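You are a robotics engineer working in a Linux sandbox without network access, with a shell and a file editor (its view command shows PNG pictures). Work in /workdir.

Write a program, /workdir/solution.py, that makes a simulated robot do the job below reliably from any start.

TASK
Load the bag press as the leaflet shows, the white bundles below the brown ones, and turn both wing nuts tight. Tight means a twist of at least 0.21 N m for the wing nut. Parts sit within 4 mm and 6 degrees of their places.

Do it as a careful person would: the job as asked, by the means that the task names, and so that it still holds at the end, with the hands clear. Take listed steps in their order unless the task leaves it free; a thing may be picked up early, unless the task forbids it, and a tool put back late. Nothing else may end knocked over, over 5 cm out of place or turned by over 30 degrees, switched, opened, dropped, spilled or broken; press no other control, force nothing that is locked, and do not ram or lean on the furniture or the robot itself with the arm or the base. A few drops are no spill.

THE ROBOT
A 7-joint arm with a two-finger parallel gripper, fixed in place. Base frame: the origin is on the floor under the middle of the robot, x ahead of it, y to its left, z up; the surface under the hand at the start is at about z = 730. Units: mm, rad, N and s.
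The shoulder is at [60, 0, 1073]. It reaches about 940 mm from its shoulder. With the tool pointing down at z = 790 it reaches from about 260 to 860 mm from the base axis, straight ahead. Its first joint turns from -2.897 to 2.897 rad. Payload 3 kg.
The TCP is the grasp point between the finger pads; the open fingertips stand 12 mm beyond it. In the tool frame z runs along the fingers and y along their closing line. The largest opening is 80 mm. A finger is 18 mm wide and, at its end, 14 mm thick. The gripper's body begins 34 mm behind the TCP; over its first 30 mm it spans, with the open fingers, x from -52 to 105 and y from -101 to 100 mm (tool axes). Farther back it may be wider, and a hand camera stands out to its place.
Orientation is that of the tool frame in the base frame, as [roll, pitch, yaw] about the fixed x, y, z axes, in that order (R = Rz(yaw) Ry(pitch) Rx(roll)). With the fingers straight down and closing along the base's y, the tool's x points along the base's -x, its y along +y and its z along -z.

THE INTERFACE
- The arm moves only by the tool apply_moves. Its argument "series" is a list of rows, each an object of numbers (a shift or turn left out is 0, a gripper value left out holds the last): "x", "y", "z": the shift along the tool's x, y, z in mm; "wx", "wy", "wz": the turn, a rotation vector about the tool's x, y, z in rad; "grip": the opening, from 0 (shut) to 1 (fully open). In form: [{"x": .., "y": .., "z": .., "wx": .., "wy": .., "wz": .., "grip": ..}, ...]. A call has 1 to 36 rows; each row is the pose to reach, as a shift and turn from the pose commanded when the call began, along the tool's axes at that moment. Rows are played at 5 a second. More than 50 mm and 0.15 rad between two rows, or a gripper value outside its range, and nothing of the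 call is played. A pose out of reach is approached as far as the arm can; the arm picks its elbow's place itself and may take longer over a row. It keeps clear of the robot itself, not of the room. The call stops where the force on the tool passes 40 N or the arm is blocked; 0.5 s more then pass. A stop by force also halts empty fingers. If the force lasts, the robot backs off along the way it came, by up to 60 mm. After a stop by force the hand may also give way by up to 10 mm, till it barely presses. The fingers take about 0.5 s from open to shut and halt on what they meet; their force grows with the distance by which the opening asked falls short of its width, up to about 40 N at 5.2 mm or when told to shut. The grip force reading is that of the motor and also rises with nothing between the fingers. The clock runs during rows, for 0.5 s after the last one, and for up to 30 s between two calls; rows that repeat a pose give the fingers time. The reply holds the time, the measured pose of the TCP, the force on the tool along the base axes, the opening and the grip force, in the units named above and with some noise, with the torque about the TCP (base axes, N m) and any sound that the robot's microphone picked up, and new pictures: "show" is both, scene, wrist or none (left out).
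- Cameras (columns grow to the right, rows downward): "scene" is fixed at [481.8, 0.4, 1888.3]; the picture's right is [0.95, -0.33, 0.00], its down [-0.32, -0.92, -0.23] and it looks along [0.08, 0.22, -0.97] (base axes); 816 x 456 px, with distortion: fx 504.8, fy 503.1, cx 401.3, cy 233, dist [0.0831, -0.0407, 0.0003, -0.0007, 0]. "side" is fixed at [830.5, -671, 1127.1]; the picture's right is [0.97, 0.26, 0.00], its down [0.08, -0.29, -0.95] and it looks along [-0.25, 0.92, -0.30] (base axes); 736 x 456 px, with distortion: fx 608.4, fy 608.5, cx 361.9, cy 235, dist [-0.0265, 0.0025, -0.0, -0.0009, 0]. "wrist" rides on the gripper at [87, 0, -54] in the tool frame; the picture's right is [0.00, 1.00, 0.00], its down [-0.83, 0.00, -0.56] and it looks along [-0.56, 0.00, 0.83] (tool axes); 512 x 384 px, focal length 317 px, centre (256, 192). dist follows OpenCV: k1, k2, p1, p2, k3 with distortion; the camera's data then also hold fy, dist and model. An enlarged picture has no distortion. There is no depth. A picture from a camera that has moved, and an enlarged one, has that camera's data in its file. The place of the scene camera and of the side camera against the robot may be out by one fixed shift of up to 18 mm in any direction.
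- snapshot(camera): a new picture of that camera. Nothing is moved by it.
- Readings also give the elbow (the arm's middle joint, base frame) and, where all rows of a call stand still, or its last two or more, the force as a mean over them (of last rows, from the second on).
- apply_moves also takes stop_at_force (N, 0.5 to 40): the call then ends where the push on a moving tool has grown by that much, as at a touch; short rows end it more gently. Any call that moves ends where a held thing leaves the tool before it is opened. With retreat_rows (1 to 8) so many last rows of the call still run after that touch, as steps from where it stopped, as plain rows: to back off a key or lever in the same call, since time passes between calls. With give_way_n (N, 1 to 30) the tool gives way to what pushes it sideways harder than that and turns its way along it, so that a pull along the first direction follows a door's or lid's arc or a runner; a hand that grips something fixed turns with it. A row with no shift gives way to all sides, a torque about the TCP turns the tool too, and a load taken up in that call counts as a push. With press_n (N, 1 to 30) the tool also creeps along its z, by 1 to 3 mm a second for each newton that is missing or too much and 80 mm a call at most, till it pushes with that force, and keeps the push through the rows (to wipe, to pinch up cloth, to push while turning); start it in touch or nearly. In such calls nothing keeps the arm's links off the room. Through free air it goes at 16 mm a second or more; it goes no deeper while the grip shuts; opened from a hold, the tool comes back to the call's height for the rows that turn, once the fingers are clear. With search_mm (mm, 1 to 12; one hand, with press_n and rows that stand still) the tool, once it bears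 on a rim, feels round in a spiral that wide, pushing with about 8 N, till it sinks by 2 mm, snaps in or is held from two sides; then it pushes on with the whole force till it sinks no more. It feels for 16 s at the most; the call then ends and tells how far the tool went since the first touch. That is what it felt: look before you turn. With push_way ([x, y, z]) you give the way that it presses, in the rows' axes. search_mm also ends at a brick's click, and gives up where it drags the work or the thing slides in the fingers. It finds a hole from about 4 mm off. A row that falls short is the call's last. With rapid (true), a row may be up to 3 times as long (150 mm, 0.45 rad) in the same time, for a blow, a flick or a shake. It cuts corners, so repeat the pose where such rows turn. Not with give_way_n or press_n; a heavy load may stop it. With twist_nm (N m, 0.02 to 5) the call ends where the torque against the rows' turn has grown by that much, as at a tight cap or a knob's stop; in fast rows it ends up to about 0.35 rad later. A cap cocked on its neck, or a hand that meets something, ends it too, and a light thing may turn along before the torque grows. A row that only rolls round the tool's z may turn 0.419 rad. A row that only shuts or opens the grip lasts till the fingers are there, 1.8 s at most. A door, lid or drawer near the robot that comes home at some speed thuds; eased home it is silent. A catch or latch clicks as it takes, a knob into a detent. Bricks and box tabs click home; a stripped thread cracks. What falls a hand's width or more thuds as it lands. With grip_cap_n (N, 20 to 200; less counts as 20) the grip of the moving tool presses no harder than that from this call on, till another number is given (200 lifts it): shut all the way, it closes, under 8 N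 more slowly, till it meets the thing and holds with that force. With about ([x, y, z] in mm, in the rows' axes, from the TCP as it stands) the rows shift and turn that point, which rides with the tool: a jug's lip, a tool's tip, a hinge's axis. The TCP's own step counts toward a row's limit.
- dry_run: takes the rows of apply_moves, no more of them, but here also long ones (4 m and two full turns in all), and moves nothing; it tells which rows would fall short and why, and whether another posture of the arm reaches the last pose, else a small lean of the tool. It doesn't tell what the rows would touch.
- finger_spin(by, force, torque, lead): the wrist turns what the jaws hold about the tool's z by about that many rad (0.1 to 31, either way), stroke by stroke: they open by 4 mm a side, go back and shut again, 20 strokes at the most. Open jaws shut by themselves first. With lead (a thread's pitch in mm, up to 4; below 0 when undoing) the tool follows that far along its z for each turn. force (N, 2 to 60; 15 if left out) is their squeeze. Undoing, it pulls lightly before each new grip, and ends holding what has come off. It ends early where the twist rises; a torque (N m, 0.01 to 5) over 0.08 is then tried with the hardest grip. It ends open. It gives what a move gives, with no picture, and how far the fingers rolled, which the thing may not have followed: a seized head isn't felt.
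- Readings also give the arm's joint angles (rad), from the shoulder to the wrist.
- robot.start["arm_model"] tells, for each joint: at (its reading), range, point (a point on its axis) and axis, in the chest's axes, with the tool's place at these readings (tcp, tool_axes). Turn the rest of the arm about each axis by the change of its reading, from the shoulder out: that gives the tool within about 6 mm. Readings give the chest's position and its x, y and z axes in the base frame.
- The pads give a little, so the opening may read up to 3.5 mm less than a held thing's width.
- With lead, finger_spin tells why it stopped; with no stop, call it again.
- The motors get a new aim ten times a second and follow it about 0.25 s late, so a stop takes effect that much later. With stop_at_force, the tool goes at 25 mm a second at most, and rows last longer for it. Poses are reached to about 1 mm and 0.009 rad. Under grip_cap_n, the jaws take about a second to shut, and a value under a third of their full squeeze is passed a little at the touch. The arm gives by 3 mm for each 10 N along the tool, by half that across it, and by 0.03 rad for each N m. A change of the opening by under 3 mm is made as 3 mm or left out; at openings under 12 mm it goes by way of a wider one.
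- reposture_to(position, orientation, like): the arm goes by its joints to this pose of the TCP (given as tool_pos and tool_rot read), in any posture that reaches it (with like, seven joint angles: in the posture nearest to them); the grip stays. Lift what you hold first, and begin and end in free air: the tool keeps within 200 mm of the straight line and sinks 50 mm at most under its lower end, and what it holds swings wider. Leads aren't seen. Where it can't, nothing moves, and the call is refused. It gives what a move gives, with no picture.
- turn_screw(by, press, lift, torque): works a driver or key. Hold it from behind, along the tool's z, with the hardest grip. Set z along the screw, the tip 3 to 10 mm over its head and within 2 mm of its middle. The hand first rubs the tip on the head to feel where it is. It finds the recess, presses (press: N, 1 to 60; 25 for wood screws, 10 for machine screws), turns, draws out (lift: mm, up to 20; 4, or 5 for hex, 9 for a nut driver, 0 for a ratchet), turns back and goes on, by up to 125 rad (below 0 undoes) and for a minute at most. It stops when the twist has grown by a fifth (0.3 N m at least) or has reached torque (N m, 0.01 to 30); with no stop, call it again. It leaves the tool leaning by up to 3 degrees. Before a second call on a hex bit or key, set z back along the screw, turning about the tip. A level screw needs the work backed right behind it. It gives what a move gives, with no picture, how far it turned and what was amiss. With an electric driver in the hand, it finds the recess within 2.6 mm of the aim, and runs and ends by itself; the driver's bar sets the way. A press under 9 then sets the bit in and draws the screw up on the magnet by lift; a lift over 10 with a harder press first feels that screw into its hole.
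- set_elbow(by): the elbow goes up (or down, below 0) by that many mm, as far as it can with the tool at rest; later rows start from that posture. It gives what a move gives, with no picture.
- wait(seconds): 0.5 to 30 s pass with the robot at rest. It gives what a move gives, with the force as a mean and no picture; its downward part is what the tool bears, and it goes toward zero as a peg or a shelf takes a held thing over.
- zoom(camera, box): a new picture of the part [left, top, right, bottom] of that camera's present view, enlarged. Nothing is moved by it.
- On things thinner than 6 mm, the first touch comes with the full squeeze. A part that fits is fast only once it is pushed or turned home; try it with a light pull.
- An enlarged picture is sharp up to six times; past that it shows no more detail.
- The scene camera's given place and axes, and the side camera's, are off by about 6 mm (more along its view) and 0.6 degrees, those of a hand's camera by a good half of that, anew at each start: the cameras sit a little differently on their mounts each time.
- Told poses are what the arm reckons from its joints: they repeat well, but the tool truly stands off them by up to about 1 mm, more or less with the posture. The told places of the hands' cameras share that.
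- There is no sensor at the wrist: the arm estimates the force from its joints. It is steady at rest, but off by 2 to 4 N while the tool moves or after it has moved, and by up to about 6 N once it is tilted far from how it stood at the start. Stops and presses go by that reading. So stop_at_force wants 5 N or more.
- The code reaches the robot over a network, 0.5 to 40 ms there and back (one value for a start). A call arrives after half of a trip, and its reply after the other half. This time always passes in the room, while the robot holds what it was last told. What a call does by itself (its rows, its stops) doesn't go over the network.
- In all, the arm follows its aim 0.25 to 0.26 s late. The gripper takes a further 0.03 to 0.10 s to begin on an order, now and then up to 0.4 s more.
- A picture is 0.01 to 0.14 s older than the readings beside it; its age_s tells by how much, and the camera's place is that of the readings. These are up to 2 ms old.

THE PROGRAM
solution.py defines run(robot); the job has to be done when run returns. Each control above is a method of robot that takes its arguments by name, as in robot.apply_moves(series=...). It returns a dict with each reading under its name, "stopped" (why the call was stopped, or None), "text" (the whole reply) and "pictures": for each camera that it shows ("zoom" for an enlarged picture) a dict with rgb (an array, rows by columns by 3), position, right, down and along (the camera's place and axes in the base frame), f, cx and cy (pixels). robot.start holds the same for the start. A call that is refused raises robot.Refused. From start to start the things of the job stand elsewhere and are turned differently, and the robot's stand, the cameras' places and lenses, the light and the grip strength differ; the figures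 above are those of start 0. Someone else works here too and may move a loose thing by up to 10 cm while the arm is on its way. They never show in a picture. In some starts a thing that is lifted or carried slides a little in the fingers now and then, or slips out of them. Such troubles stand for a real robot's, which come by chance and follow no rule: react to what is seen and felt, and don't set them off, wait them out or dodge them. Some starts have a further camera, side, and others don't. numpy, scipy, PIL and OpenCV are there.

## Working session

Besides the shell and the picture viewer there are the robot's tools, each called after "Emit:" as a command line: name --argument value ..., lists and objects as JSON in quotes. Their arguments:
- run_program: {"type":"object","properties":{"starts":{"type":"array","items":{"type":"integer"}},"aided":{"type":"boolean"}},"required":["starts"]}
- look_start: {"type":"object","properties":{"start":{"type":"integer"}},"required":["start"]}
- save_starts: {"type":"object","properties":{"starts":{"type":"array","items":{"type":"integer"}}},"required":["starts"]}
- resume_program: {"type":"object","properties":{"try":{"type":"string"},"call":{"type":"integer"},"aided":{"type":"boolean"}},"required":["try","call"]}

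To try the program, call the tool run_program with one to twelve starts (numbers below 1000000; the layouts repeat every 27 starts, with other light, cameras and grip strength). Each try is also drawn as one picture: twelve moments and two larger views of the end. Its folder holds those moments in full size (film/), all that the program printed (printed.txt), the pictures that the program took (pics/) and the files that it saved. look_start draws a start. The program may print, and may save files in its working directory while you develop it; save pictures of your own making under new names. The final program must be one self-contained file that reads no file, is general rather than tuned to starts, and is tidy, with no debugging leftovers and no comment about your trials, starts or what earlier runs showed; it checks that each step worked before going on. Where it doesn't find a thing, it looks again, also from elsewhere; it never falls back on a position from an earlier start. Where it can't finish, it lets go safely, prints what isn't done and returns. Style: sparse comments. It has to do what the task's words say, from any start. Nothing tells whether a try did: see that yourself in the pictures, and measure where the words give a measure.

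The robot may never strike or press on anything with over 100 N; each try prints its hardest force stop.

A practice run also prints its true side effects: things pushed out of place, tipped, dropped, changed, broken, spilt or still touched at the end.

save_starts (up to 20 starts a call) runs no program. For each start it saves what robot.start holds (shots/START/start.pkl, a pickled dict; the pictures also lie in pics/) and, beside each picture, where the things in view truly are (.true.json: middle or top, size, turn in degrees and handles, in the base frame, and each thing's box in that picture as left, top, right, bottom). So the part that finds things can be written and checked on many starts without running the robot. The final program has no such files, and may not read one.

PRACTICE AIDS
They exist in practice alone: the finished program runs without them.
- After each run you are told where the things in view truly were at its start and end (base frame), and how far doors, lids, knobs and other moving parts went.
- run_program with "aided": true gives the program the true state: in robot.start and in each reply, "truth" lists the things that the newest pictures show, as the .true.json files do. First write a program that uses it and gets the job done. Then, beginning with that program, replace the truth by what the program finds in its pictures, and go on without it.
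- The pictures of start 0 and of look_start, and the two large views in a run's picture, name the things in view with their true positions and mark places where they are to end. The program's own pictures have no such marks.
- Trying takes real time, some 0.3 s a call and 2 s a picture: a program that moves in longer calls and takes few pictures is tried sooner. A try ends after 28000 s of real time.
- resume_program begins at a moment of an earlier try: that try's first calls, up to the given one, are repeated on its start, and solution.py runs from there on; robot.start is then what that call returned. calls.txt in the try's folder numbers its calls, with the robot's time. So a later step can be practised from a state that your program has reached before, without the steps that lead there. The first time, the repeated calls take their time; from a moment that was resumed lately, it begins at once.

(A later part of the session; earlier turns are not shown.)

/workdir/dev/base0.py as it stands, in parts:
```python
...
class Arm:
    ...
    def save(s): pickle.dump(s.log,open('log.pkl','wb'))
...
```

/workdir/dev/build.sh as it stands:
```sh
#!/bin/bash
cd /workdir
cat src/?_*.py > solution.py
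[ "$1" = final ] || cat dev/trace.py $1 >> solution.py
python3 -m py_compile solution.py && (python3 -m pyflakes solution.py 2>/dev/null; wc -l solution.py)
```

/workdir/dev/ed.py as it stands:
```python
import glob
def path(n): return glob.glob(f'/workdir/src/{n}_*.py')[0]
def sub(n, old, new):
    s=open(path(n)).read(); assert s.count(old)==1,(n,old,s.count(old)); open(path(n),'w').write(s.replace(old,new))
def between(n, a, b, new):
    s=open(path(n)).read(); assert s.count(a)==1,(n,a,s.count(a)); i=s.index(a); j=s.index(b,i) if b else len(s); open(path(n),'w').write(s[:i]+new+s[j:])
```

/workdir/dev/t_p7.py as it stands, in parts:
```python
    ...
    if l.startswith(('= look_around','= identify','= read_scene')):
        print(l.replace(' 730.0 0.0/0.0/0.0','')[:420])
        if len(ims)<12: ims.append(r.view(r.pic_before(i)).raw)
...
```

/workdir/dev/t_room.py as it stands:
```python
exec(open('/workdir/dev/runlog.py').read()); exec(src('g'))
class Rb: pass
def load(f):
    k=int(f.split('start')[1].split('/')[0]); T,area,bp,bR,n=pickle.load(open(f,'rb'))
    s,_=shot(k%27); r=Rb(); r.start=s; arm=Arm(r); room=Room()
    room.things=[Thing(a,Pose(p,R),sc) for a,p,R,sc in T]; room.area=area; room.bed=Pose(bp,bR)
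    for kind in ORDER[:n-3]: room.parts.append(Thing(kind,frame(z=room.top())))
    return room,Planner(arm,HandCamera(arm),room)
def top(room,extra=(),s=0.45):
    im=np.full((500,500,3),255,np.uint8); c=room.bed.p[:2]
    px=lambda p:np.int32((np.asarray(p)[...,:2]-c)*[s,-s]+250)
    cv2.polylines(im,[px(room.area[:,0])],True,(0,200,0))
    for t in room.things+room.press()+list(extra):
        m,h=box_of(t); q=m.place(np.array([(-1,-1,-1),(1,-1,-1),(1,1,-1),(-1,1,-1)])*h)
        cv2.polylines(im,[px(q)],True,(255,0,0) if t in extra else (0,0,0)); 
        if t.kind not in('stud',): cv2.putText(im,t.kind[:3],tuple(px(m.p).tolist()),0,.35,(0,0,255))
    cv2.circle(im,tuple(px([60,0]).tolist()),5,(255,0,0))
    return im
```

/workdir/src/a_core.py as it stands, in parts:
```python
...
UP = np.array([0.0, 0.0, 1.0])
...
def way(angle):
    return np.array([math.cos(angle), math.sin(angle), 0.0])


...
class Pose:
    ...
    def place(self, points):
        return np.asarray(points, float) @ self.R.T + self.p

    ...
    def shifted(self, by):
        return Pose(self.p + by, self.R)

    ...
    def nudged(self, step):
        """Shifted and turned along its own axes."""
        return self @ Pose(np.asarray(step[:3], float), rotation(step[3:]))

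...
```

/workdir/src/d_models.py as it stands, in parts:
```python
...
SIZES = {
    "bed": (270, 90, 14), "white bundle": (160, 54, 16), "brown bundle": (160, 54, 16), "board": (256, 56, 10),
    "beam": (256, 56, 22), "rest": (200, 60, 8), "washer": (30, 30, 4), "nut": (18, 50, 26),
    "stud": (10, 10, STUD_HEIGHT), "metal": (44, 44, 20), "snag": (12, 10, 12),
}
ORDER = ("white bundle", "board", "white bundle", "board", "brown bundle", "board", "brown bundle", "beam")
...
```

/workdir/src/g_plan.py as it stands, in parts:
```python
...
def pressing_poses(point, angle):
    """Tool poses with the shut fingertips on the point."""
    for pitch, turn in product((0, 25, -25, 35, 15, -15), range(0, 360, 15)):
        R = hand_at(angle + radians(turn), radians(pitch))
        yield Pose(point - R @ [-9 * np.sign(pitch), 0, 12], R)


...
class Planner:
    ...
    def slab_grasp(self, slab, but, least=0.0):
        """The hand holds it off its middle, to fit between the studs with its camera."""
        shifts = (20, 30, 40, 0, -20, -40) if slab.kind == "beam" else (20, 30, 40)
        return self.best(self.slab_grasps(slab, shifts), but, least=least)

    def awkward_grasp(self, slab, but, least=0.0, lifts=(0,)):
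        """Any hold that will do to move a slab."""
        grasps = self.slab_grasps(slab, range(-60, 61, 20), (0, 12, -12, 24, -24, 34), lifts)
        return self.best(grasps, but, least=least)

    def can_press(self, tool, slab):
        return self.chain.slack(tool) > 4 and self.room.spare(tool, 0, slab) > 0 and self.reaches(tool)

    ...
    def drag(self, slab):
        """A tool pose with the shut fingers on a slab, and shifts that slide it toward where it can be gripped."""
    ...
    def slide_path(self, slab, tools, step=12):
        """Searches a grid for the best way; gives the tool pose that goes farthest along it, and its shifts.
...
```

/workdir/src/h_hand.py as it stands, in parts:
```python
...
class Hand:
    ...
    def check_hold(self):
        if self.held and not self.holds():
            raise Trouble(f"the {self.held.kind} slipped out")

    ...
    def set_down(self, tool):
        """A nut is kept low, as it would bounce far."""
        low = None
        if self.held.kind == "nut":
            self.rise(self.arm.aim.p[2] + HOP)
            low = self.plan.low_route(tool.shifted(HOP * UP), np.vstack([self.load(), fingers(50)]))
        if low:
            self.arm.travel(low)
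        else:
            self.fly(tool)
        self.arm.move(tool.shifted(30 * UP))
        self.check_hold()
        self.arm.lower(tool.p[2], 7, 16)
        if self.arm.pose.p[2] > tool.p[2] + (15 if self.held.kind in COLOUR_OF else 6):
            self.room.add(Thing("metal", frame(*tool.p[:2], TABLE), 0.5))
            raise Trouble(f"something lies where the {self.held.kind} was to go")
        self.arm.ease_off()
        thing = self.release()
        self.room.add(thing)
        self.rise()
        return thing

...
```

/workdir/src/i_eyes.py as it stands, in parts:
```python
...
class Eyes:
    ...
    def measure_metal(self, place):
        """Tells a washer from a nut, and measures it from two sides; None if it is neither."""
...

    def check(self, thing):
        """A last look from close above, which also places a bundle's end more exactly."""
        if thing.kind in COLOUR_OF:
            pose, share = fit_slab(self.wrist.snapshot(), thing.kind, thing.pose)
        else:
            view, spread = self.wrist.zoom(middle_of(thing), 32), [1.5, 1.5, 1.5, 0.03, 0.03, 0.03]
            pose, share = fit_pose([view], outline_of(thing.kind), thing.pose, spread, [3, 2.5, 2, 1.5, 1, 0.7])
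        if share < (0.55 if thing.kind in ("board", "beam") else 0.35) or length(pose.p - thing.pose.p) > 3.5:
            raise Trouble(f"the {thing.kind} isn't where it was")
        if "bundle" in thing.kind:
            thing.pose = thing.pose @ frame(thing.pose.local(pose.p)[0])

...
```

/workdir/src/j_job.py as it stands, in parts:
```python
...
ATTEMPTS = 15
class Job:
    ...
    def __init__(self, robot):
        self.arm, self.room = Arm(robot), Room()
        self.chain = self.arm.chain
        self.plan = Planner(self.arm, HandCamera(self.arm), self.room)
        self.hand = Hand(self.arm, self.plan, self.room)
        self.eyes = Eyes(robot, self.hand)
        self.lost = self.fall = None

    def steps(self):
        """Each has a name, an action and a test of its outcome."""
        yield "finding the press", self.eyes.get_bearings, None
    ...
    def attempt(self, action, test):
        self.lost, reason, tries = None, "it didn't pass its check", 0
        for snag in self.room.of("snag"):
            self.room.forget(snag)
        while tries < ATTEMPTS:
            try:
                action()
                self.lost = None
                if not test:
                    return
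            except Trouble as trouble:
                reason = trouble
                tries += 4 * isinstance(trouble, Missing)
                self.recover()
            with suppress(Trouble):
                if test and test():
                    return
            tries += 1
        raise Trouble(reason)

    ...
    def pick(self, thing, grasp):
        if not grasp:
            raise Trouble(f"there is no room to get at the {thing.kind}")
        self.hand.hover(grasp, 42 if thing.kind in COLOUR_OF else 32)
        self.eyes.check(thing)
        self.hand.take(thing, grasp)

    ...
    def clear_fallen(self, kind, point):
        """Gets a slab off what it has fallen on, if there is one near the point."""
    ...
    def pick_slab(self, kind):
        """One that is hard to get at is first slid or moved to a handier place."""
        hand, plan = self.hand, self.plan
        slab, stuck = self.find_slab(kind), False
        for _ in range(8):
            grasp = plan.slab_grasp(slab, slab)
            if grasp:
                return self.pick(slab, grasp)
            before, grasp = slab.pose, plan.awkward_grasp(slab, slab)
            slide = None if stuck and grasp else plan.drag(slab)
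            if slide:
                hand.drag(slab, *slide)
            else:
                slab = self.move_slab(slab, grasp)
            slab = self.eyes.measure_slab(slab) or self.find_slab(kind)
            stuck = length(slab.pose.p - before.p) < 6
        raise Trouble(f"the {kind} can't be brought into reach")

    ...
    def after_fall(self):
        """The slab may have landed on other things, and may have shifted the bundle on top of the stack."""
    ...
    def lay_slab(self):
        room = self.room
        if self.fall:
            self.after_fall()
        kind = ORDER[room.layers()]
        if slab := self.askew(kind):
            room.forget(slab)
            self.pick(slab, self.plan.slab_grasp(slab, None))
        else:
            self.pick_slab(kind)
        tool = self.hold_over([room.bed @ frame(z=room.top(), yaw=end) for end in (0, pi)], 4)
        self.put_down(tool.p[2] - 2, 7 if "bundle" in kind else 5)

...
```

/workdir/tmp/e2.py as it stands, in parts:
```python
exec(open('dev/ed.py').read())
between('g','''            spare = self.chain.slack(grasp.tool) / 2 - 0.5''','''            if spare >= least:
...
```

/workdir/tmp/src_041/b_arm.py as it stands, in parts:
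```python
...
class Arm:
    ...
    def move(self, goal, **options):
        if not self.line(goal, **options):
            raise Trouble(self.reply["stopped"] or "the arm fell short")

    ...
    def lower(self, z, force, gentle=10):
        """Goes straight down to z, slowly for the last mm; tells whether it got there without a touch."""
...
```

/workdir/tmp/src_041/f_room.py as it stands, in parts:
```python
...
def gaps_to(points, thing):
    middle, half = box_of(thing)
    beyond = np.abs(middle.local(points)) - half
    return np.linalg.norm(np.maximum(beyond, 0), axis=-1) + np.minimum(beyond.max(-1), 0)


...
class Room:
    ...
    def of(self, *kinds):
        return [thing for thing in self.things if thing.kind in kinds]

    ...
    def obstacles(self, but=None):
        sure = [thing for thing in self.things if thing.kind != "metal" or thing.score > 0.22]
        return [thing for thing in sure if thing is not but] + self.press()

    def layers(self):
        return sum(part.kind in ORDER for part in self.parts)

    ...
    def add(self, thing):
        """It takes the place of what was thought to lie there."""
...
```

```bash
cd /workdir; cp -r src tmp/src_045; dev/lg 045_start1000 'beam' | head -24 | cut -c1-230; ls runs/045_start1000/*.pkl | head -2; dev/lg 045_start1013 | grep -B8 -A3 "passed its" | cut -c1-170;  dev/lg 045_start1018 | grep -B12 -A12 "something lies" | grep -v '^\. ' | cut -c1-170
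```

```text
= read_scene . leaflet<994.3 23.4 730.0 -88.1>0.98 brown bundle<614.0 379.8 730.0 9.0>0.97 brown bundle<645.8 191.9 730.0 0.8>0.94 board<719.0 -314.4 730.0 1.8>0.97 bed<7
= slabs_in . [725.0, -11.6, 730.1] -> [beam<887.4 -5.7 730.0 115.7>0.89 rest<816.5 278.7 730.0 99.4>0.83]
= read_scene . leaflet<1004.3 33.4 730.0 -88.1>0.98 brown bundle<624.0 375.8 730.0 9.2>0.95 brown bundle<656.7 189.3 730.0 0.8>0.89 board<682.2 -206.1 730.0 175.8>0.99 bo
> measure_slab beam<887.9 -5.1 730.0 115.5>0.83 #248
= slabs_in . [887.9, -5.1, 730.0] -> [beam<888.1 -5.8 730.0 115.8>0.92]
< measure_slab beam<888.1 -5.8 730.0 115.8>0.92
= drag beam<888.1 -5.8 730.0 115.8>0.92 -> [<893.4 -7.7 765.9 h-19.2/15.0> [[-5.6, -16.0, 0.0] [-16.4, -21.2, 0.0] [-22.0, -37.3, 0.0] [-27.6, -53.3, 0.0] +2]]
> drag beam<888.1 -5.8 730.0 115.8>0.92 <893.4 -7.7 765.9 h-19.2/15.0> [[-5.6, -16.0, 0.0] [-16.4, -21.2, 0.0] [-22.0, -37.3, 0.0] [-27.6, -53.3, 0.0] +2] #252
> measure_slab beam<850.1 -91.2 730.0 115.8>0.92 #265
= slabs_in . [850.1, -91.2, 730.0] -> [beam<869.3 -60.8 730.0 114.9>0.91]
= slabs_in . [869.3, -60.8, 730.0] -> [beam<869.3 -61.0 730.0 114.9>0.92]
< measure_slab beam<869.3 -61.0 730.0 114.9>0.92
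= drag beam<869.3 -61.0 730.0 114.9>0.92
room leaflet<1004.3 33.4 730.0 -88.1>0.98 rest<816.6 276.1 730.0 99.2>0.90 metal<664.3 505.4 730.0 0.0>0.52 metal<574.3 507.4 730.0 0.0>0.50 metal<880.3 -72.6 730.0 0.0>0
> move_slab beam<869.3 -61.0 730.0 114.9>0.92 None #275
> pick beam<869.3 -61.0 730.0 114.9>0.92 None #275
!! pick there is no room to get at the beam
= top_slab beam -> beam<724.1 17.9 838.0 89.8>0.19
= slabs_in . [833.2, -57.4, 730.0] -> [beam<869.1 -61.1 730.0 114.8>0.93]
> measure_slab beam<869.1 -61.1 730.0 114.8>0.93 #286
= slabs_in . [869.1, -61.1, 730.0] -> [beam<869.8 -60.7 730.0 115.0>0.93]
< measure_slab beam<869.8 -60.7 730.0 115.0>0.93
= drag beam<869.8 -60.7 730.0 115.0>0.93
room leaflet<1004.3 33.4 730.0 -88.1>0.98 rest<816.6 276.1 730.0 99.2>0.90 metal<664.3 505.4 730.0 0.0>0.52 metal<574.3 507.4 730.0 0.0>0.50 metal<880.3 -72.6 730.0 0.0>0
runs/045_start1000/room275.pkl
runs/045_start1000/room289.pkl
= identify . metal<49.0 503.1 730.0 0.0>0.48 -> nut<59.3 499.5 738.7 -114.9/88.1/97.1>0.74
< measure_metal nut<59.0 499.4 739.1 -114.4/86.6/97.2>0.68
> raise_nut nut<59.0 499.4 739.1 -114.4/86.6/97.2>0.68 G<42.8 509.3 746.5 h-31.7/42.0>62 #512
> pick nut<59.0 499.4 739.1 -114.4/86.6/97.2>0.68 G<42.8 509.3 746.5 h-31.7/42.0>62 #512
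= settle <42.8 509.3 778.5 h-31.7/42.0> <43.1 509.6 778.8 h-31.5/42.0>
> check nut<59.0 499.4 739.1 -114.4/86.6/97.2>0.68 #515
fit <-0.1 0.1 -1.0 -0.4/-0.5/-0.4> 0.82
> take nut<59.0 499.4 739.1 -114.4/86.6/97.2>0.68 G<42.8 509.3 746.5 h-31.7/42.0>62 #516
= lower 746.54 8 -> True <42.7 509.9 746.3 h-31.5/42.0> F [-0.8, -1.6, 0.8] T 0.16 op 62.10 
= grip 0 -> 49.00 <42.7 509.9 746.4 h-31.5/42.0> F [-0.7, -1.7, 0.9] T 0.16 op 49.00 
> set_down <223.7 498.9 753.9 h-45.0/-28.0> #518
= lower 753.89 7 16 -> False <223.0 499.2 763.8 h-44.7/-28.0> F [1.2, 1.2, 2.1] T 0.14 op 0.00 4: the held thing left the too
!! set_down something lies where the nut was to go
> recover #523
= grip 80 -> 79.80 <222.3 497.9 924.6 h-44.7/-28.0> F [-0.4, 0.4, 0.4] T -0.09 op 79.80 
= nut_on 1
> put_nut 1 #527
= nut_on 1
> start_nut 1 #529
= stud_tip 1 5.75 -> [332.9, 349.0, 872.0]
> stand_nut #531
= slabs_in . [223.0, 499.2, 730.0] -> [rest<285.4 578.0 730.0 130.8>0.62]
```

```bash
cd /workdir; grep "^ *room " runs/045_start1000/log.txt | head -1 | sed 's#/0.0/0.0##g' | cut -c1-600; cat > tmp/t.py <<'E'
exec(open('dev/t_room.py').read())
import time
room,plan=load('runs/045_start1000/room275.pkl')
beam=room.of('beam')[0]
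Image.fromarray(top(room,s=0.6)).save('tmp/m1.png')
x,y,z=SIZES['beam']
for along,across in product((0,-0.3,0.3,-.45,.45),(0,-.3,.3)):
    tools=list(pressing_poses(beam.pose.place([along*x,across*y,z]),beam.pose.yaw))
    ok=[t for t in tools if plan.can_press(t,beam)]
    t=time.time(); r=plan.slide_path(beam,tools) if ok else (None,[])
    print(along,across,len(ok),r[0] is not None,len(r[1]),round(time.time()-t,1))
E
python3 tmp/t.py
```

```text
  room leaflet<1004.3 33.4 730.0 -88.1>0.98 rest<816.6 276.1 730.0 99.2>0.90 metal<664.3 505.4 730.0 0.0>0.52 metal<574.3 507.4 730.0 0.0>0.50 metal<880.3 -72.6 730.0 0.0>0.23 metal<680.3 533.4 730.0 0.0>0.20 beam<869.3 -61.0 730.0 114.9>0.92Traceback (most recent call last):
  File "/workdir/tmp/t.py", line 5, in <module>
    Image.fromarray(top(room,s=0.6)).save('tmp/m1.png')
                    ~~~^^^^^^^^^^^^
  File "<string>", line 12, in top
cv2.error: OpenCV(4.12.0) /io/opencv/modules/imgproc/src/drawing.cpp:2458: error: (-215:Assertion failed) p.checkVector(2, CV_32S) >= 0 in function 'polylines'
```

View /workdir/tmp/m1.png

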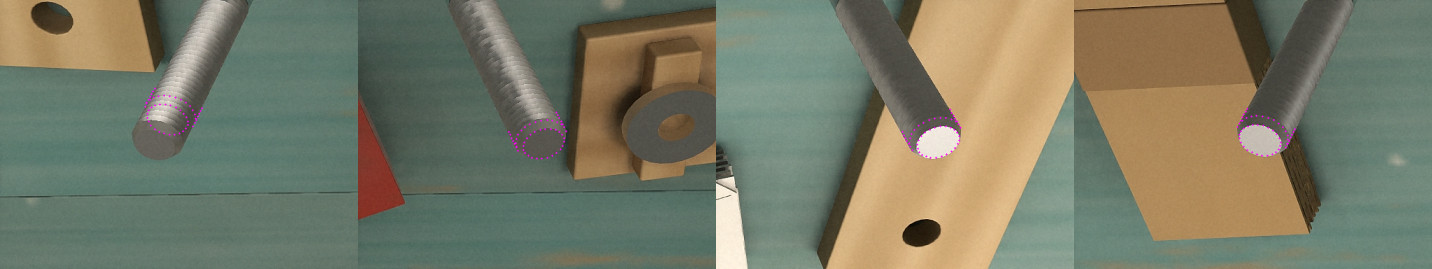

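```bash
cd /workdir; sed -i 's/px(room.area\[:,0\])/px(room.area)/' dev/t_room.py; cat > tmp/t.py <<'E'
exec(open('dev/t_room.py').read())
import time
room,plan=load('runs/045_start1000/room275.pkl')
beam=room.of('beam')[0]
print('with',plan.drag(beam), plan.awkward_grasp(beam,beam))
room.things=[t for t in room.things if t.kind!='metal' or t.score>0.3]
t=time.time(); r=plan.drag(beam); print('without',r and (r[0].p,r[1][-1]),plan.awkward_grasp(beam,beam),time.time()-t)
E
python3 tmp/t.py
```

```text
with None None
without (array([874.86, -61.52, 765.92]), array([ 20.19, -43.55,   0.  ])) None 20.26138710975647
```

```bash
cd /workdir; cat > tmp/e3.py <<'E'
exec(open('dev/ed.py').read())
sub('h','''        self.arm.move(tool.shifted(30 * UP))
        self.check_hold()
        self.arm.lower(tool.p[2], 7, 16)
''','''        self.arm.move(tool.shifted(30 * UP))
        self.check_hold()
        self.arm.lower(tool.p[2], 7, 16)
        self.check_hold()
''')
sub('j','''            grasp = plan.slab_grasp(slab, slab)
            if grasp:
                return self.pick(slab, grasp)
            before, grasp''','''            if not plan.slab_grasp(slab, slab):
                self.eyes.confirm_metal_near(slab)
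            if grasp := plan.slab_grasp(slab, slab):
                return self.pick(slab, grasp)
            before, grasp''')
sub('i','''    def check(self, thing):''','''    def confirm_metal_near(self, slab):
        """A speck on the table may have been taken for a part that is in the way."""
        for place in self.room.obstacles():
            if place in self.room.of("metal") and gaps_to(place.pose.p, slab) < 100:
                self.measure_metal(place)

    def check(self, thing):''')
sub('j','''        self.lost = self.fall = None

    def steps''','''        self.lost = self.fall = None
        self.tries = 0

    def steps''')
sub('j','''        self.lost, reason, tries = None, "it didn't pass its check", 0''','''        self.lost, self.tries, reason = None, 0, "it didn't pass its check"''')
sub('j','''        while tries < ATTEMPTS:''','''        while self.tries < ATTEMPTS:''')
sub('j','''                tries += 4 * isinstance''','''                self.tries += 4 * isinstance''')
sub('j','''            tries += 1
''','''            self.tries += 1
''')
sub('j','''        if self.fall:
            self.after_fall()
        kind''','''        if self.fall:
            self.after_fall()
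        elif self.lost is not None and self.tries % 3 == 0:
            self.clear_fallen(ORDER[room.layers()], self.lost)
        kind''')
E
python3 tmp/e3.py; cat > dev/lint.py <<'E'
import ast,glob,re
s=''.join(open(f).read() for f in sorted(glob.glob('/workdir/src/?_*.py'))); t=ast.parse(s)
for i,l in enumerate(s.split('\n'),1):
    if len(l)>120 or l!=l.rstrip(): print('long/trail',i,len(l),l[:130])
names=set()
for n in ast.walk(t):
    if isinstance(n,(ast.FunctionDef,ast.ClassDef)): names.add(n.name)
    elif isinstance(n,(ast.Import,ast.ImportFrom)): names|={(a.asname or a.name) for a in n.names}
    elif isinstance(n,ast.Attribute) and isinstance(n.ctx,ast.Store): names.add(n.attr)
    elif isinstance(n,ast.Name) and isinstance(n.ctx,ast.Store): names.add(n.id)
used={n.id for n in ast.walk(t) if isinstance(n,ast.Name) and isinstance(n.ctx,ast.Load)}|{n.attr for n in ast.walk(t) if isinstance(n,ast.Attribute) and isinstance(n.ctx,ast.Load)}
print('unused',names-used)
import builtins
args={a.arg for n in ast.walk(t) if isinstance(n,ast.arguments) for a in n.args+n.kwonlyargs+[x for x in (n.vararg,n.kwarg) if x]}|{n.name for n in ast.walk(t) if isinstance(n,ast.ExceptHandler)}
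print('undefined',{n.id for n in ast.walk(t) if isinstance(n,ast.Name)}-names-args-set(dir(builtins)))
for f in ast.walk(t):
    if isinstance(f,ast.FunctionDef):
        st={n.id for n in ast.walk(f) if isinstance(n,ast.Name) and isinstance(n.ctx,ast.Store)}|{a.arg for a in f.args.args}
        ld={n.id for n in ast.walk(f) if isinstance(n,ast.Name) and isinstance(n.ctx,ast.Load)}
        if st-ld-{'_','self'}: print('unused local',f.name,st-ld-{'_','self'})
print('blank runs',[s[:m.start()].count('\n')+1 for m in re.finditer(r'\n{4,}|[^\n]\n\n(?:def |class |# ---|@)',s) if '# ---' not in s[:m.start()+1].split('\n')[-1]])
E
python3 dev/lint.py
```

```text
long/trail 263 125         self.aim = self.pose if self.reply["stopped"] or "press_n" in options else self.aim.nudged([0, 0, sink, 0, 0, angle])
unused {'run', '__matmul__', '_'}
undefined set()
blank runs []
```

```bash
cd /workdir; cat > tmp/e4.py <<'E'
exec(open('dev/ed.py').read())
sub('b','''        self.aim = self.pose if self.reply["stopped"] or "press_n" in options else self.aim.nudged([0, 0, sink, 0, 0, angle])
''','''        as_planned = not self.reply["stopped"] and "press_n" not in options
        self.aim = self.aim.nudged([0, 0, sink, 0, 0, angle]) if as_planned else self.pose
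''')
E
python3 tmp/e4.py; python3 dev/lint.py; dev/build.sh
```

```text
unused {'__matmul__', '_', 'run'}
undefined set()
blank runs []
2342 solution.py
```

Emit:
run_program --starts '[1000,1021,1022,1023,1024,1025,1026,1027,1028,1029,1030,1031]'

```text
start 1000: the program ran to its end; ended at 1664 s after 957 calls; force stops 0; side effects: none; picture: runs/046_start1000/film.png
truly, at the start (base frame, mm): press bed middle [725.0, -12.0, 801.0], turned -90.0 degrees; white bag bundle middle [663.0, 278.0, 738.0], turned -3.0 degrees; press board middle [682.0, -206.0, 735.0], turned -4.0 degrees; white bag bundle middle [562.0, -59.0, 738.0], turned -77.0 degrees; press board middle [733.0, -314.0, 735.0], turned 2.0 degrees; brown bag bundle middle [657.0, 188.0, 738.0], turned 2.0 degrees; press board middle [670.0, -470.0, 735.0], turned -19.0 degrees; brown bag bundle middle [624.0, 374.0, 738.0], turned 9.0 degrees; press beam middle [888.0, -7.0, 741.0], turned -64.0 degrees; washer middle [820.0, 255.0, 748.0], turned -81.0 degrees; washer middle [829.0, 201.0, 748.0], turned -81.0 degrees; wing nut middle [576.0, 505.0, 739.0], turned -51.0 degrees; wing nut middle [670.0, 507.0, 739.0], turned -16.0 degrees
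truly, at the end (base frame, mm): press bed middle [724.0, -11.0, 801.0], turned -91.0 degrees; white bag bundle middle [726.0, -10.0, 776.0], turned -91.0 degrees; press board middle [724.0, -11.0, 764.0], turned -91.0 degrees; white bag bundle middle [724.0, -12.0, 752.0], turned -91.0 degrees; press board middle [725.0, -11.0, 789.0], turned 89.0 degrees; brown bag bundle middle [726.0, -11.0, 802.0], turned -91.0 degrees; press board middle [725.0, -13.0, 815.0], turned -91.0 degrees; brown bag bundle middle [725.0, -10.0, 827.0], turned -91.0 degrees; press beam middle [725.0, -12.0, 846.0], turned -91.0 degrees; washer middle [723.0, -120.0, 859.0], turned -125.0 degrees; washer middle [727.0, 97.0, 859.0], turned -83.0 degrees; wing nut middle [726.0, 97.0, 874.0], turned 171.0 degrees; wing nut middle [722.0, -119.0, 874.0], turned 173.0 degrees
calls 957 troubles: get_bearings the hand's camera couldn't be calibrated | drag the fingers found nothing to press on | lay_slab the beam can't be brought into reach

start 1021: the program ran to its end; ended at 1172 s after 785 calls; force stops 1, the hardest at 40 N; side effects: none; picture: runs/046_start1021/film.png
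truly, at the start (base frame, mm): press bed middle [467.0, 381.0, 801.0], turned 128.0 degrees; white bag bundle middle [180.0, 536.0, 738.0], turned 48.0 degrees; press board middle [564.0, 200.0, 735.0], turned 41.0 degrees; white bag bundle middle [393.0, 268.0, 738.0], turned 136.0 degrees; press board middle [654.0, 142.0, 735.0], turned 42.0 degrees; brown bag bundle middle [242.0, 461.0, 738.0], turned 33.0 degrees; press board middle [744.0, 67.0, 735.0], turned -121.0 degrees; brown bag bundle middle [58.0, 656.0, 738.0], turned 172.0 degrees; press beam middle [558.0, 544.0, 741.0], turned -26.0 degrees; washer middle [295.0, 629.0, 748.0], turned -40.0 degrees; washer middle [337.0, 594.0, 748.0], turned -40.0 degrees; wing nut middle [401.0, 698.0, 739.0], turned -137.0 degrees; wing nut middle [329.0, 544.0, 739.0], turned -124.0 degrees; washer rest middle [279.0, 642.0, 738.0], turned -40.0 degrees
truly, at the end (base frame, mm): press bed middle [470.0, 378.0, 801.0], turned 128.0 degrees; white bag bundle middle [471.0, 379.0, 776.0], turned -52.0 degrees; press board middle [471.0, 379.0, 815.0], turned -52.0 degrees; white bag bundle middle [470.0, 377.0, 751.0], turned 129.0 degrees; press board middle [470.0, 379.0, 764.0], turned 128.0 degrees; brown bag bundle middle [469.0, 380.0, 802.0], turned -52.0 degrees; press board middle [470.0, 379.0, 789.0], turned -52.0 degrees; brown bag bundle middle [470.0, 380.0, 828.0], turned 129.0 degrees; press beam middle [470.0, 379.0, 846.0], turned -52.0 degrees; washer middle [403.0, 464.0, 859.0], turned -56.0 degrees; washer middle [537.0, 294.0, 859.0], turned -85.0 degrees; wing nut middle [537.0, 293.0, 874.0], turned 101.0 degrees; wing nut middle [403.0, 463.0, 874.0], turned 123.0 degrees
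calls 785 troubles: lay_slab the board doesn't go down | set_down row 7: the held thing left the tool

start 1022: the program ran to its end; ended at 1091 s after 737 calls; force stops 0; side effects: none; picture: runs/046_start1022/film.png
truly, at the start (base frame, mm): press bed middle [424.0, 443.0, 801.0], turned -53.0 degrees; white bag bundle middle [187.0, 598.0, 738.0], turned 42.0 degrees; press board middle [596.0, 302.0, 735.0], turned 48.0 degrees; white bag bundle middle [353.0, 327.0, 738.0], turned -33.0 degrees; press board middle [729.0, 308.0, 735.0], turned 48.0 degrees; brown bag bundle middle [217.0, 506.0, 738.0], turned 39.0 degrees; press board middle [769.0, 81.0, 735.0], turned 77.0 degrees; brown bag bundle middle [103.0, 719.0, 738.0], turned -36.0 degrees; press beam middle [495.0, 642.0, 741.0], turned 128.0 degrees; washer middle [296.0, 685.0, 748.0], turned -50.0 degrees; washer middle [331.0, 642.0, 748.0], turned -50.0 degrees; wing nut middle [148.0, 794.0, 739.0], turned 90.0 degrees; wing nut middle [50.0, 656.0, 739.0], turned 45.0 degrees
truly, at the end (base frame, mm): press bed middle [424.0, 442.0, 801.0], turned -53.0 degrees; white bag bundle middle [424.0, 443.0, 776.0], turned -53.0 degrees; press board middle [424.0, 442.0, 764.0], turned 127.0 degrees; white bag bundle middle [425.0, 442.0, 752.0], turned -53.0 degrees; press board middle [425.0, 443.0, 815.0], turned 127.0 degrees; brown bag bundle middle [426.0, 442.0, 802.0], turned -53.0 degrees; press board middle [425.0, 442.0, 789.0], turned 127.0 degrees; brown bag bundle middle [425.0, 442.0, 828.0], turned -53.0 degrees; press beam middle [425.0, 442.0, 846.0], turned 127.0 degrees; washer middle [490.0, 356.0, 859.0], turned -80.0 degrees; washer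 middle [359.0, 529.0, 859.0], turned -65.0 degrees; wing nut middle [359.0, 528.0, 874.0], turned 93.0 degrees; wing nut middle [490.0, 356.0, 874.0], turned -70.0 degrees
calls 737 troubles:

start 1023: the program ran to its end; ended at 1244 s after 807 calls; force stops 0; side effects: none; picture: runs/046_start1023/film.png
truly, at the start (base frame, mm): press bed middle [552.0, 347.0, 801.0], turned -41.0 degrees; white bag bundle middle [289.0, 520.0, 738.0], turned -27.0 degrees; press board middle [693.0, 196.0, 735.0], turned -141.0 degrees; white bag bundle middle [460.0, 247.0, 738.0], turned -74.0 degrees; press board middle [746.0, 124.0, 735.0], turned 45.0 degrees; brown bag bundle middle [366.0, 726.0, 738.0], turned 140.0 degrees; press board middle [820.0, 0.0, 735.0], turned -151.0 degrees; brown bag bundle middle [192.0, 697.0, 738.0], turned -116.0 degrees; press beam middle [626.0, 433.0, 741.0], turned -46.0 degrees; washer middle [406.0, 557.0, 748.0], turned -49.0 degrees; washer middle [442.0, 516.0, 748.0], turned -49.0 degrees; wing nut middle [546.0, 641.0, 739.0], turned -90.0 degrees; wing nut middle [659.0, 528.0, 739.0], turned 172.0 degrees; washer rest middle [392.0, 572.0, 738.0], turned -49.0 degrees
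truly, at the end (base frame, mm): press bed middle [552.0, 346.0, 801.0], turned -41.0 degrees; white bag bundle middle [553.0, 348.0, 777.0], turned -41.0 degrees; press board middle [552.0, 348.0, 815.0], turned 139.0 degrees; white bag bundle middle [552.0, 347.0, 751.0], turned -41.0 degrees; press board middle [552.0, 347.0, 764.0], turned 139.0 degrees; brown bag bundle middle [554.0, 347.0, 828.0], turned 139.0 degrees; press board middle [552.0, 347.0, 790.0], turned -41.0 degrees; brown bag bundle middle [552.0, 348.0, 802.0], turned 140.0 degrees; press beam middle [552.0, 348.0, 846.0], turned -41.0 degrees; washer middle [471.0, 417.0, 859.0], turned -65.0 degrees; washer middle [634.0, 276.0, 859.0], turned -79.0 degrees; wing nut middle [470.0, 417.0, 874.0], turned -65.0 degrees; wing nut middle [634.0, 276.0, 874.0], turned 96.0 degrees
calls 807 troubles: hold_over the board slipped out

start 1024: the program ran to its end; ended at 1290 s after 809 calls; force stops 0; side effects: none; picture: runs/046_start1024/film.png
truly, at the start (base frame, mm): press bed middle [529.0, 331.0, 801.0], turned -50.0 degrees; white bag bundle middle [277.0, 469.0, 738.0], turned 47.0 degrees; press board middle [675.0, 180.0, 735.0], turned -128.0 degrees; white bag bundle middle [432.0, 233.0, 738.0], turned -35.0 degrees; press board middle [741.0, 58.0, 735.0], turned 67.0 degrees; brown bag bundle middle [364.0, 434.0, 738.0], turned 41.0 degrees; press board middle [906.0, -14.0, 735.0], turned -134.0 degrees; brown bag bundle middle [214.0, 570.0, 738.0], turned 31.0 degrees; press beam middle [637.0, 485.0, 741.0], turned 166.0 degrees; washer middle [397.0, 587.0, 748.0], turned -48.0 degrees; washer middle [434.0, 546.0, 748.0], turned -48.0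 degrees; wing nut middle [541.0, 672.0, 739.0], turned 165.0 degrees; wing nut middle [463.0, 662.0, 739.0], turned 44.0 degrees
truly, at the end (base frame, mm): press bed middle [529.0, 330.0, 801.0], turned -50.0 degrees; white bag bundle middle [530.0, 330.0, 777.0], turned -50.0 degrees; press board middle [530.0, 332.0, 789.0], turned -50.0 degrees; white bag bundle middle [530.0, 331.0, 752.0], turned -50.0 degrees; press board middle [529.0, 331.0, 764.0], turned 130.0 degrees; brown bag bundle middle [529.0, 331.0, 802.0], turned -51.0 degrees; press board middle [529.0, 332.0, 815.0], turned -50.0 degrees; brown bag bundle middle [530.0, 332.0, 828.0], turned -50.0 degrees; press beam middle [530.0, 331.0, 846.0], turned 130.0 degrees; washer middle [460.0, 414.0, 859.0], turned -64.0 degrees; washer middle [599.0, 248.0, 859.0], turned -79.0 degrees; wing nut middle [598.0, 247.0, 874.0], turned 94.0 degrees; wing nut middle [460.0, 413.0, 874.0], turned 116.0 degrees
calls 809 troubles:

start 1025: the program ran to its end; ended at 1447 s after 1016 calls; force stops 0; side effects: none; picture: runs/046_start1025/film.png
truly, at the start (base frame, mm): press bed middle [456.0, 450.0, 801.0], turned 140.0 degrees; white bag bundle middle [182.0, 609.0, 738.0], turned 47.0 degrees; press board middle [552.0, 283.0, 735.0], turned 44.0 degrees; white bag bundle middle [340.0, 368.0, 738.0], turned -65.0 degrees; press board middle [644.0, 263.0, 735.0], turned 46.0 degrees; brown bag bundle middle [229.0, 498.0, 738.0], turned 47.0 degrees; press board middle [699.0, 112.0, 735.0], turned 60.0 degrees; brown bag bundle middle [64.0, 670.0, 738.0], turned 79.0 degrees; press beam middle [537.0, 542.0, 741.0], turned -39.0 degrees; washer middle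 [330.0, 662.0, 748.0], turned -56.0 degrees; washer middle [361.0, 616.0, 748.0], turned -56.0 degrees; wing nut middle [493.0, 767.0, 739.0], turned -27.0 degrees; wing nut middle [182.0, 777.0, 739.0], turned -61.0 degrees; washer rest middle [318.0, 678.0, 738.0], turned -56.0 degrees
truly, at the end (base frame, mm): press bed middle [456.0, 450.0, 801.0], turned 140.0 degrees; white bag bundle middle [456.0, 450.0, 778.0], turned -40.0 degrees; press board middle [457.0, 449.0, 765.0], turned -39.0 degrees; white bag bundle middle [454.0, 450.0, 752.0], turned -40.0 degrees; press board middle [455.0, 450.0, 791.0], turned 140.0 degrees; brown bag bundle middle [456.0, 450.0, 804.0], turned -40.0 degrees; press board middle [455.0, 450.0, 817.0], turned 140.0 degrees; brown bag bundle middle [455.0, 450.0, 830.0], turned -39.0 degrees; press beam middle [455.0, 449.0, 849.0], turned -40.0 degrees; washer middle [373.0, 518.0, 862.0], turned -71.0 degrees; washer middle [538.0, 381.0, 862.0], turned -92.0 degrees; wing nut middle [525.0, 755.0, 738.0], turned -161.0 degrees; wing nut middle [539.0, 380.0, 877.0], turned 114.0 degrees
Stopped at wing nut 2: no nut is to be found within reach. Not done: wing nut 2, tightening the wing nuts.
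calls 1016 troubles: take the grip missed the nut | take the grip missed the nut | take the grip missed the nut | stand_nut no nut is to be found within reach | stand_nut no nut is to be found within reach | stand_nut no nut is to be found within reach

start 1026: the program ran to its end; ended at 1224 s after 819 calls; force stops 0; side effects: none; picture: runs/046_start1026/film.png
truly, at the start (base frame, mm): press bed middle [448.0, 343.0, 801.0], turned -42.0 degrees; white bag bundle middle [210.0, 414.0, 738.0], turned -60.0 degrees; press board middle [599.0, 179.0, 735.0], turned 45.0 degrees; white bag bundle middle [403.0, 207.0, 738.0], turned 147.0 degrees; press board middle [676.0, 137.0, 735.0], turned 46.0 degrees; brown bag bundle middle [490.0, 693.0, 738.0], turned 166.0 degrees; press board middle [841.0, 8.0, 735.0], turned -173.0 degrees; brown bag bundle middle [120.0, 546.0, 738.0], turned 57.0 degrees; press beam middle [679.0, 422.0, 741.0], turned -56.0 degrees; washer middle [316.0, 605.0, 748.0], turned -40.0 degrees; washer middle [359.0, 570.0, 748.0], turned -40.0 degrees; wing nut middle [453.0, 500.0, 739.0], turned 19.0 degrees; wing nut middle [375.0, 798.0, 739.0], turned 161.0 degrees; washer rest middle [301.0, 618.0, 738.0], turned -40.0 degrees
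truly, at the end (base frame, mm): press bed middle [448.0, 343.0, 801.0], turned -42.0 degrees; white bag bundle middle [448.0, 343.0, 776.0], turned -42.0 degrees; press board middle [449.0, 342.0, 764.0], turned 138.0 degrees; white bag bundle middle [450.0, 343.0, 751.0], turned 138.0 degrees; press board middle [448.0, 343.0, 789.0], turned 138.0 degrees; brown bag bundle middle [448.0, 342.0, 828.0], turned 138.0 degrees; press board middle [449.0, 343.0, 815.0], turned 138.0 degrees; brown bag bundle middle [447.0, 343.0, 802.0], turned -42.0 degrees; press beam middle [448.0, 342.0, 846.0], turned -42.0 degrees; washer middle [367.0, 415.0, 859.0], turned -56.0 degrees; washer middle [529.0, 270.0, 859.0], turned -69.0 degrees; wing nut middle [367.0, 414.0, 874.0], turned 123.0 degrees; wing nut middle [528.0, 271.0, 874.0], turned 33.0 degrees
calls 819 troubles: check the white bundle isn't where it was | set_down something lies where the nut was to go

start 1027: the program ran to its end; ended at 2343 s after 1195 calls; force stops 6, the hardest at 40 N; side effects: none; picture: runs/046_start1027/film.png
truly, at the start (base frame, mm): press bed middle [725.0, -12.0, 801.0], turned -90.0 degrees; white bag bundle middle [663.0, 278.0, 738.0], turned -3.0 degrees; press board middle [682.0, -206.0, 735.0], turned -4.0 degrees; white bag bundle middle [562.0, -59.0, 738.0], turned -77.0 degrees; press board middle [733.0, -314.0, 735.0], turned 2.0 degrees; brown bag bundle middle [657.0, 188.0, 738.0], turned 2.0 degrees; press board middle [670.0, -470.0, 735.0], turned -19.0 degrees; brown bag bundle middle [624.0, 374.0, 738.0], turned 9.0 degrees; press beam middle [888.0, -7.0, 741.0], turned -64.0 degrees; washer middle [820.0, 255.0,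 748.0], turned -81.0 degrees; washer middle [829.0, 201.0, 748.0], turned -81.0 degrees; wing nut middle [576.0, 505.0, 739.0], turned -51.0 degrees; wing nut middle [670.0, 507.0, 739.0], turned -16.0 degrees
truly, at the end (base frame, mm): press bed middle [725.0, -12.0, 801.0], turned -90.0 degrees; white bag bundle middle [726.0, -12.0, 776.0], turned -90.0 degrees; press board middle [726.0, -13.0, 764.0], turned -90.0 degrees; white bag bundle middle [725.0, -13.0, 751.0], turned -90.0 degrees; press board middle [726.0, -12.0, 789.0], turned 90.0 degrees; brown bag bundle middle [726.0, -11.0, 802.0], turned -89.0 degrees; press board middle [726.0, -12.0, 815.0], turned -90.0 degrees; brown bag bundle middle [727.0, -13.0, 827.0], turned -90.0 degrees; press beam middle [726.0, -13.0, 846.0], turned -90.0 degrees; washer middle [726.0, 96.0, 859.0], turned -97.0 degrees; washer middle [726.0, -120.0, 859.0], turned -111.0 degrees; wing nut middle [725.0, 96.0, 874.0], turned 173.0 degrees; wing nut middle [725.0, -120.0, 874.0], turned 103.0 degrees
calls 1195 troubles: hold_over row 5: the held thing left the tool | lay_slab the beam can't be brought into reach | lay_slab the beam can't be brought into reach | lay_slab the beam can't be brought into reach | set_down the nut slipped out

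start 1028: the program ran to its end; ended at 1135 s after 737 calls; force stops 0; side effects: none; picture: runs/046_start1028/film.png
truly, at the start (base frame, mm): press bed middle [459.0, 467.0, 801.0], turned -43.0 degrees; white bag bundle middle [135.0, 604.0, 738.0], turned 39.0 degrees; press board middle [597.0, 319.0, 735.0], turned 38.0 degrees; white bag bundle middle [334.0, 387.0, 738.0], turned -41.0 degrees; press board middle [637.0, 232.0, 735.0], turned 43.0 degrees; brown bag bundle middle [244.0, 578.0, 738.0], turned 54.0 degrees; press board middle [780.0, 108.0, 735.0], turned -107.0 degrees; brown bag bundle middle [27.0, 708.0, 738.0], turned -172.0 degrees; press beam middle [516.0, 577.0, 741.0], turned -51.0 degrees; washer middle [306.0, 725.0, 748.0], turned -43.0 degrees; washer middle [347.0, 688.0, 748.0], turned -43.0 degrees; wing nut middle [154.0, 755.0, 739.0], turned 160.0 degrees; wing nut middle [413.0, 768.0, 739.0], turned -153.0 degrees
truly, at the end (base frame, mm): press bed middle [459.0, 467.0, 801.0], turned -43.0 degrees; white bag bundle middle [459.0, 467.0, 776.0], turned -43.0 degrees; press board middle [460.0, 468.0, 789.0], turned 137.0 degrees; white bag bundle middle [459.0, 466.0, 752.0], turned -44.0 degrees; press board middle [460.0, 468.0, 815.0], turned 137.0 degrees; brown bag bundle middle [460.0, 466.0, 802.0], turned -44.0 degrees; press board middle [460.0, 466.0, 764.0], turned -43.0 degrees; brown bag bundle middle [459.0, 468.0, 828.0], turned 137.0 degrees; press beam middle [461.0, 467.0, 846.0], turned -43.0 degrees; washer middle [381.0, 542.0, 859.0], turned -58.0 degrees; washer middle [539.0, 393.0, 859.0], turned -73.0 degrees; wing nut middle [381.0, 541.0, 874.0], turned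 66.0 degrees; wing nut middle [538.0, 393.0, 874.0], turned 45.0 degrees
calls 737 troubles: take the hand met something over the board | take the hand met something over the board

start 1029: the program ran to its end; ended at 1369 s after 911 calls; force stops 0; side effects: none; picture: runs/046_start1029/film.png
truly, at the start (base frame, mm): press bed middle [405.0, 423.0, 801.0], turned -41.0 degrees; white bag bundle middle [167.0, 577.0, 738.0], turned 48.0 degrees; press board middle [631.0, 364.0, 735.0], turned 46.0 degrees; white bag bundle middle [289.0, 379.0, 738.0], turned 131.0 degrees; press board middle [637.0, 245.0, 735.0], turned 50.0 degrees; brown bag bundle middle [252.0, 550.0, 738.0], turned 45.0 degrees; press board middle [746.0, 60.0, 735.0], turned -7.0 degrees; brown bag bundle middle [76.0, 757.0, 738.0], turned 119.0 degrees; press beam middle [531.0, 551.0, 741.0], turned 148.0 degrees; washer middle [319.0, 686.0, 748.0], turned -48.0 degrees; washer middle [356.0, 645.0, 748.0], turned -48.0 degrees; wing nut middle [455.0, 769.0, 739.0], turned 169.0 degrees; wing nut middle [382.0, 800.0, 739.0], turned -84.0 degrees; washer rest middle [306.0, 701.0, 738.0], turned -48.0 degrees
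truly, at the end (base frame, mm): press bed middle [405.0, 422.0, 801.0], turned -42.0 degrees; white bag bundle middle [406.0, 421.0, 776.0], turned -42.0 degrees; press board middle [406.0, 422.0, 789.0], turned 138.0 degrees; white bag bundle middle [406.0, 421.0, 751.0], turned 139.0 degrees; press board middle [406.0, 422.0, 764.0], turned 138.0 degrees; brown bag bundle middle [404.0, 424.0, 828.0], turned -42.0 degrees; press board middle [406.0, 422.0, 815.0], turned -42.0 degrees; brown bag bundle middle [406.0, 423.0, 802.0], turned 137.0 degrees; press beam middle [405.0, 423.0, 846.0], turned 138.0 degrees; washer middle [486.0, 351.0, 859.0], turned -79.0 degrees; washer middle [324.0, 494.0, 859.0], turned -49.0 degrees; wing nut middle [486.0, 350.0, 874.0], turned 108.0 degrees; wing nut middle [324.0, 494.0, 874.0], turned 104.0 degrees
calls 911 troubles: check the board isn't where it was | hold_over row 5: the held thing left the tool | set_down the nut slipped out

start 1030: the program ran to its end; ended at 1178 s after 783 calls; force stops 0; side effects: none; picture: runs/046_start1030/film.png
truly, at the start (base frame, mm): press bed middle [371.0, 371.0, 801.0], turned -45.0 degrees; white bag bundle middle [96.0, 529.0, 738.0], turned 51.0 degrees; press board middle [464.0, 191.0, 735.0], turned 45.0 degrees; white bag bundle middle [326.0, 237.0, 738.0], turned -79.0 degrees; press board middle [595.0, 179.0, 735.0], turned 40.0 degrees; brown bag bundle middle [184.0, 453.0, 738.0], turned 48.0 degrees; press board middle [638.0, 69.0, 735.0], turned -135.0 degrees; brown bag bundle middle [-49.0, 607.0, 738.0], turned -24.0 degrees; press beam middle [446.0, 575.0, 741.0], turned 128.0 degrees; washer middle [209.0, 631.0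, 748.0], turned -49.0 degrees; washer middle [245.0, 589.0, 748.0], turned -49.0 degrees; wing nut middle [294.0, 745.0, 739.0], turned -12.0 degrees; wing nut middle [374.0, 507.0, 739.0], turned 158.0 degrees; washer rest middle [196.0, 646.0, 738.0], turned -49.0 degrees
truly, at the end (base frame, mm): press bed middle [371.0, 372.0, 801.0], turned -45.0 degrees; white bag bundle middle [370.0, 372.0, 776.0], turned -45.0 degrees; press board middle [372.0, 372.0, 764.0], turned -45.0 degrees; white bag bundle middle [370.0, 372.0, 752.0], turned -45.0 degrees; press board middle [371.0, 373.0, 789.0], turned 135.0 degrees; brown bag bundle middle [371.0, 374.0, 802.0], turned -45.0 degrees; press board middle [371.0, 373.0, 815.0], turned -45.0 degrees; brown bag bundle middle [370.0, 373.0, 827.0], turned -45.0 degrees; press beam middle [372.0, 372.0, 846.0], turned 135.0 degrees; washer middle [295.0, 449.0, 859.0], turned -64.0 degrees; washer middle [448.0, 296.0, 859.0], turned -95.0 degrees; wing nut middle [295.0, 448.0, 874.0], turned -84.0 degrees; wing nut middle [448.0, 296.0, 874.0], turned -30.0 degrees
calls 783 troubles: check the beam isn't where it was | put_washer the washer doesn't go down

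start 1031: the program ran to its end; ended at 1279 s after 844 calls; force stops 0; side effects: none; picture: runs/046_start1031/film.png
truly, at the start (base frame, mm): press bed middle [490.0, 360.0, 801.0], turned -66.0 degrees; white bag bundle middle [184.0, 488.0, 738.0], turned 40.0 degrees; press board middle [611.0, 178.0, 735.0], turned 47.0 degrees; white bag bundle middle [390.0, 244.0, 738.0], turned 132.0 degrees; press board middle [658.0, 110.0, 735.0], turned 46.0 degrees; brown bag bundle middle [255.0, 416.0, 738.0], turned 52.0 degrees; press board middle [807.0, 46.0, 735.0], turned 78.0 degrees; brown bag bundle middle [100.0, 591.0, 738.0], turned 100.0 degrees; press beam middle [690.0, 383.0, 741.0], turned 136.0 degrees; washer middle [346.0, 587.0, 748.0], turned -51.0 degrees; washer middle [380.0, 544.0, 748.0], turned -51.0 degrees; wing nut middle [509.0, 582.0, 739.0], turned -142.0 degrees; wing nut middle [569.0, 506.0, 739.0], turned 125.0 degrees; washer rest middle [334.0, 603.0, 738.0], turned -51.0 degrees
truly, at the end (base frame, mm): press bed middle [490.0, 360.0, 801.0], turned -66.0 degrees; white bag bundle middle [491.0, 360.0, 776.0], turned -66.0 degrees; press board middle [491.0, 361.0, 764.0], turned 114.0 degrees; white bag bundle middle [490.0, 360.0, 752.0], turned 114.0 degrees; press board middle [491.0, 360.0, 789.0], turned 114.0 degrees; brown bag bundle middle [491.0, 360.0, 802.0], turned -66.0 degrees; press board middle [491.0, 360.0, 815.0], turned 114.0 degrees; brown bag bundle middle [491.0, 360.0, 827.0], turned 114.0 degrees; press beam middle [491.0, 360.0, 846.0], turned 114.0 degrees; washer middle [446.0, 459.0, 859.0], turned -67.0 degrees; washer middle [535.0, 261.0, 859.0], turned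 -82.0 degrees; wing nut middle [534.0, 261.0, 874.0], turned 29.0 degrees; wing nut middle [446.0, 458.0, 874.0], turned 19.0 degrees
calls 844 troubles: hold_over the board slipped out
```

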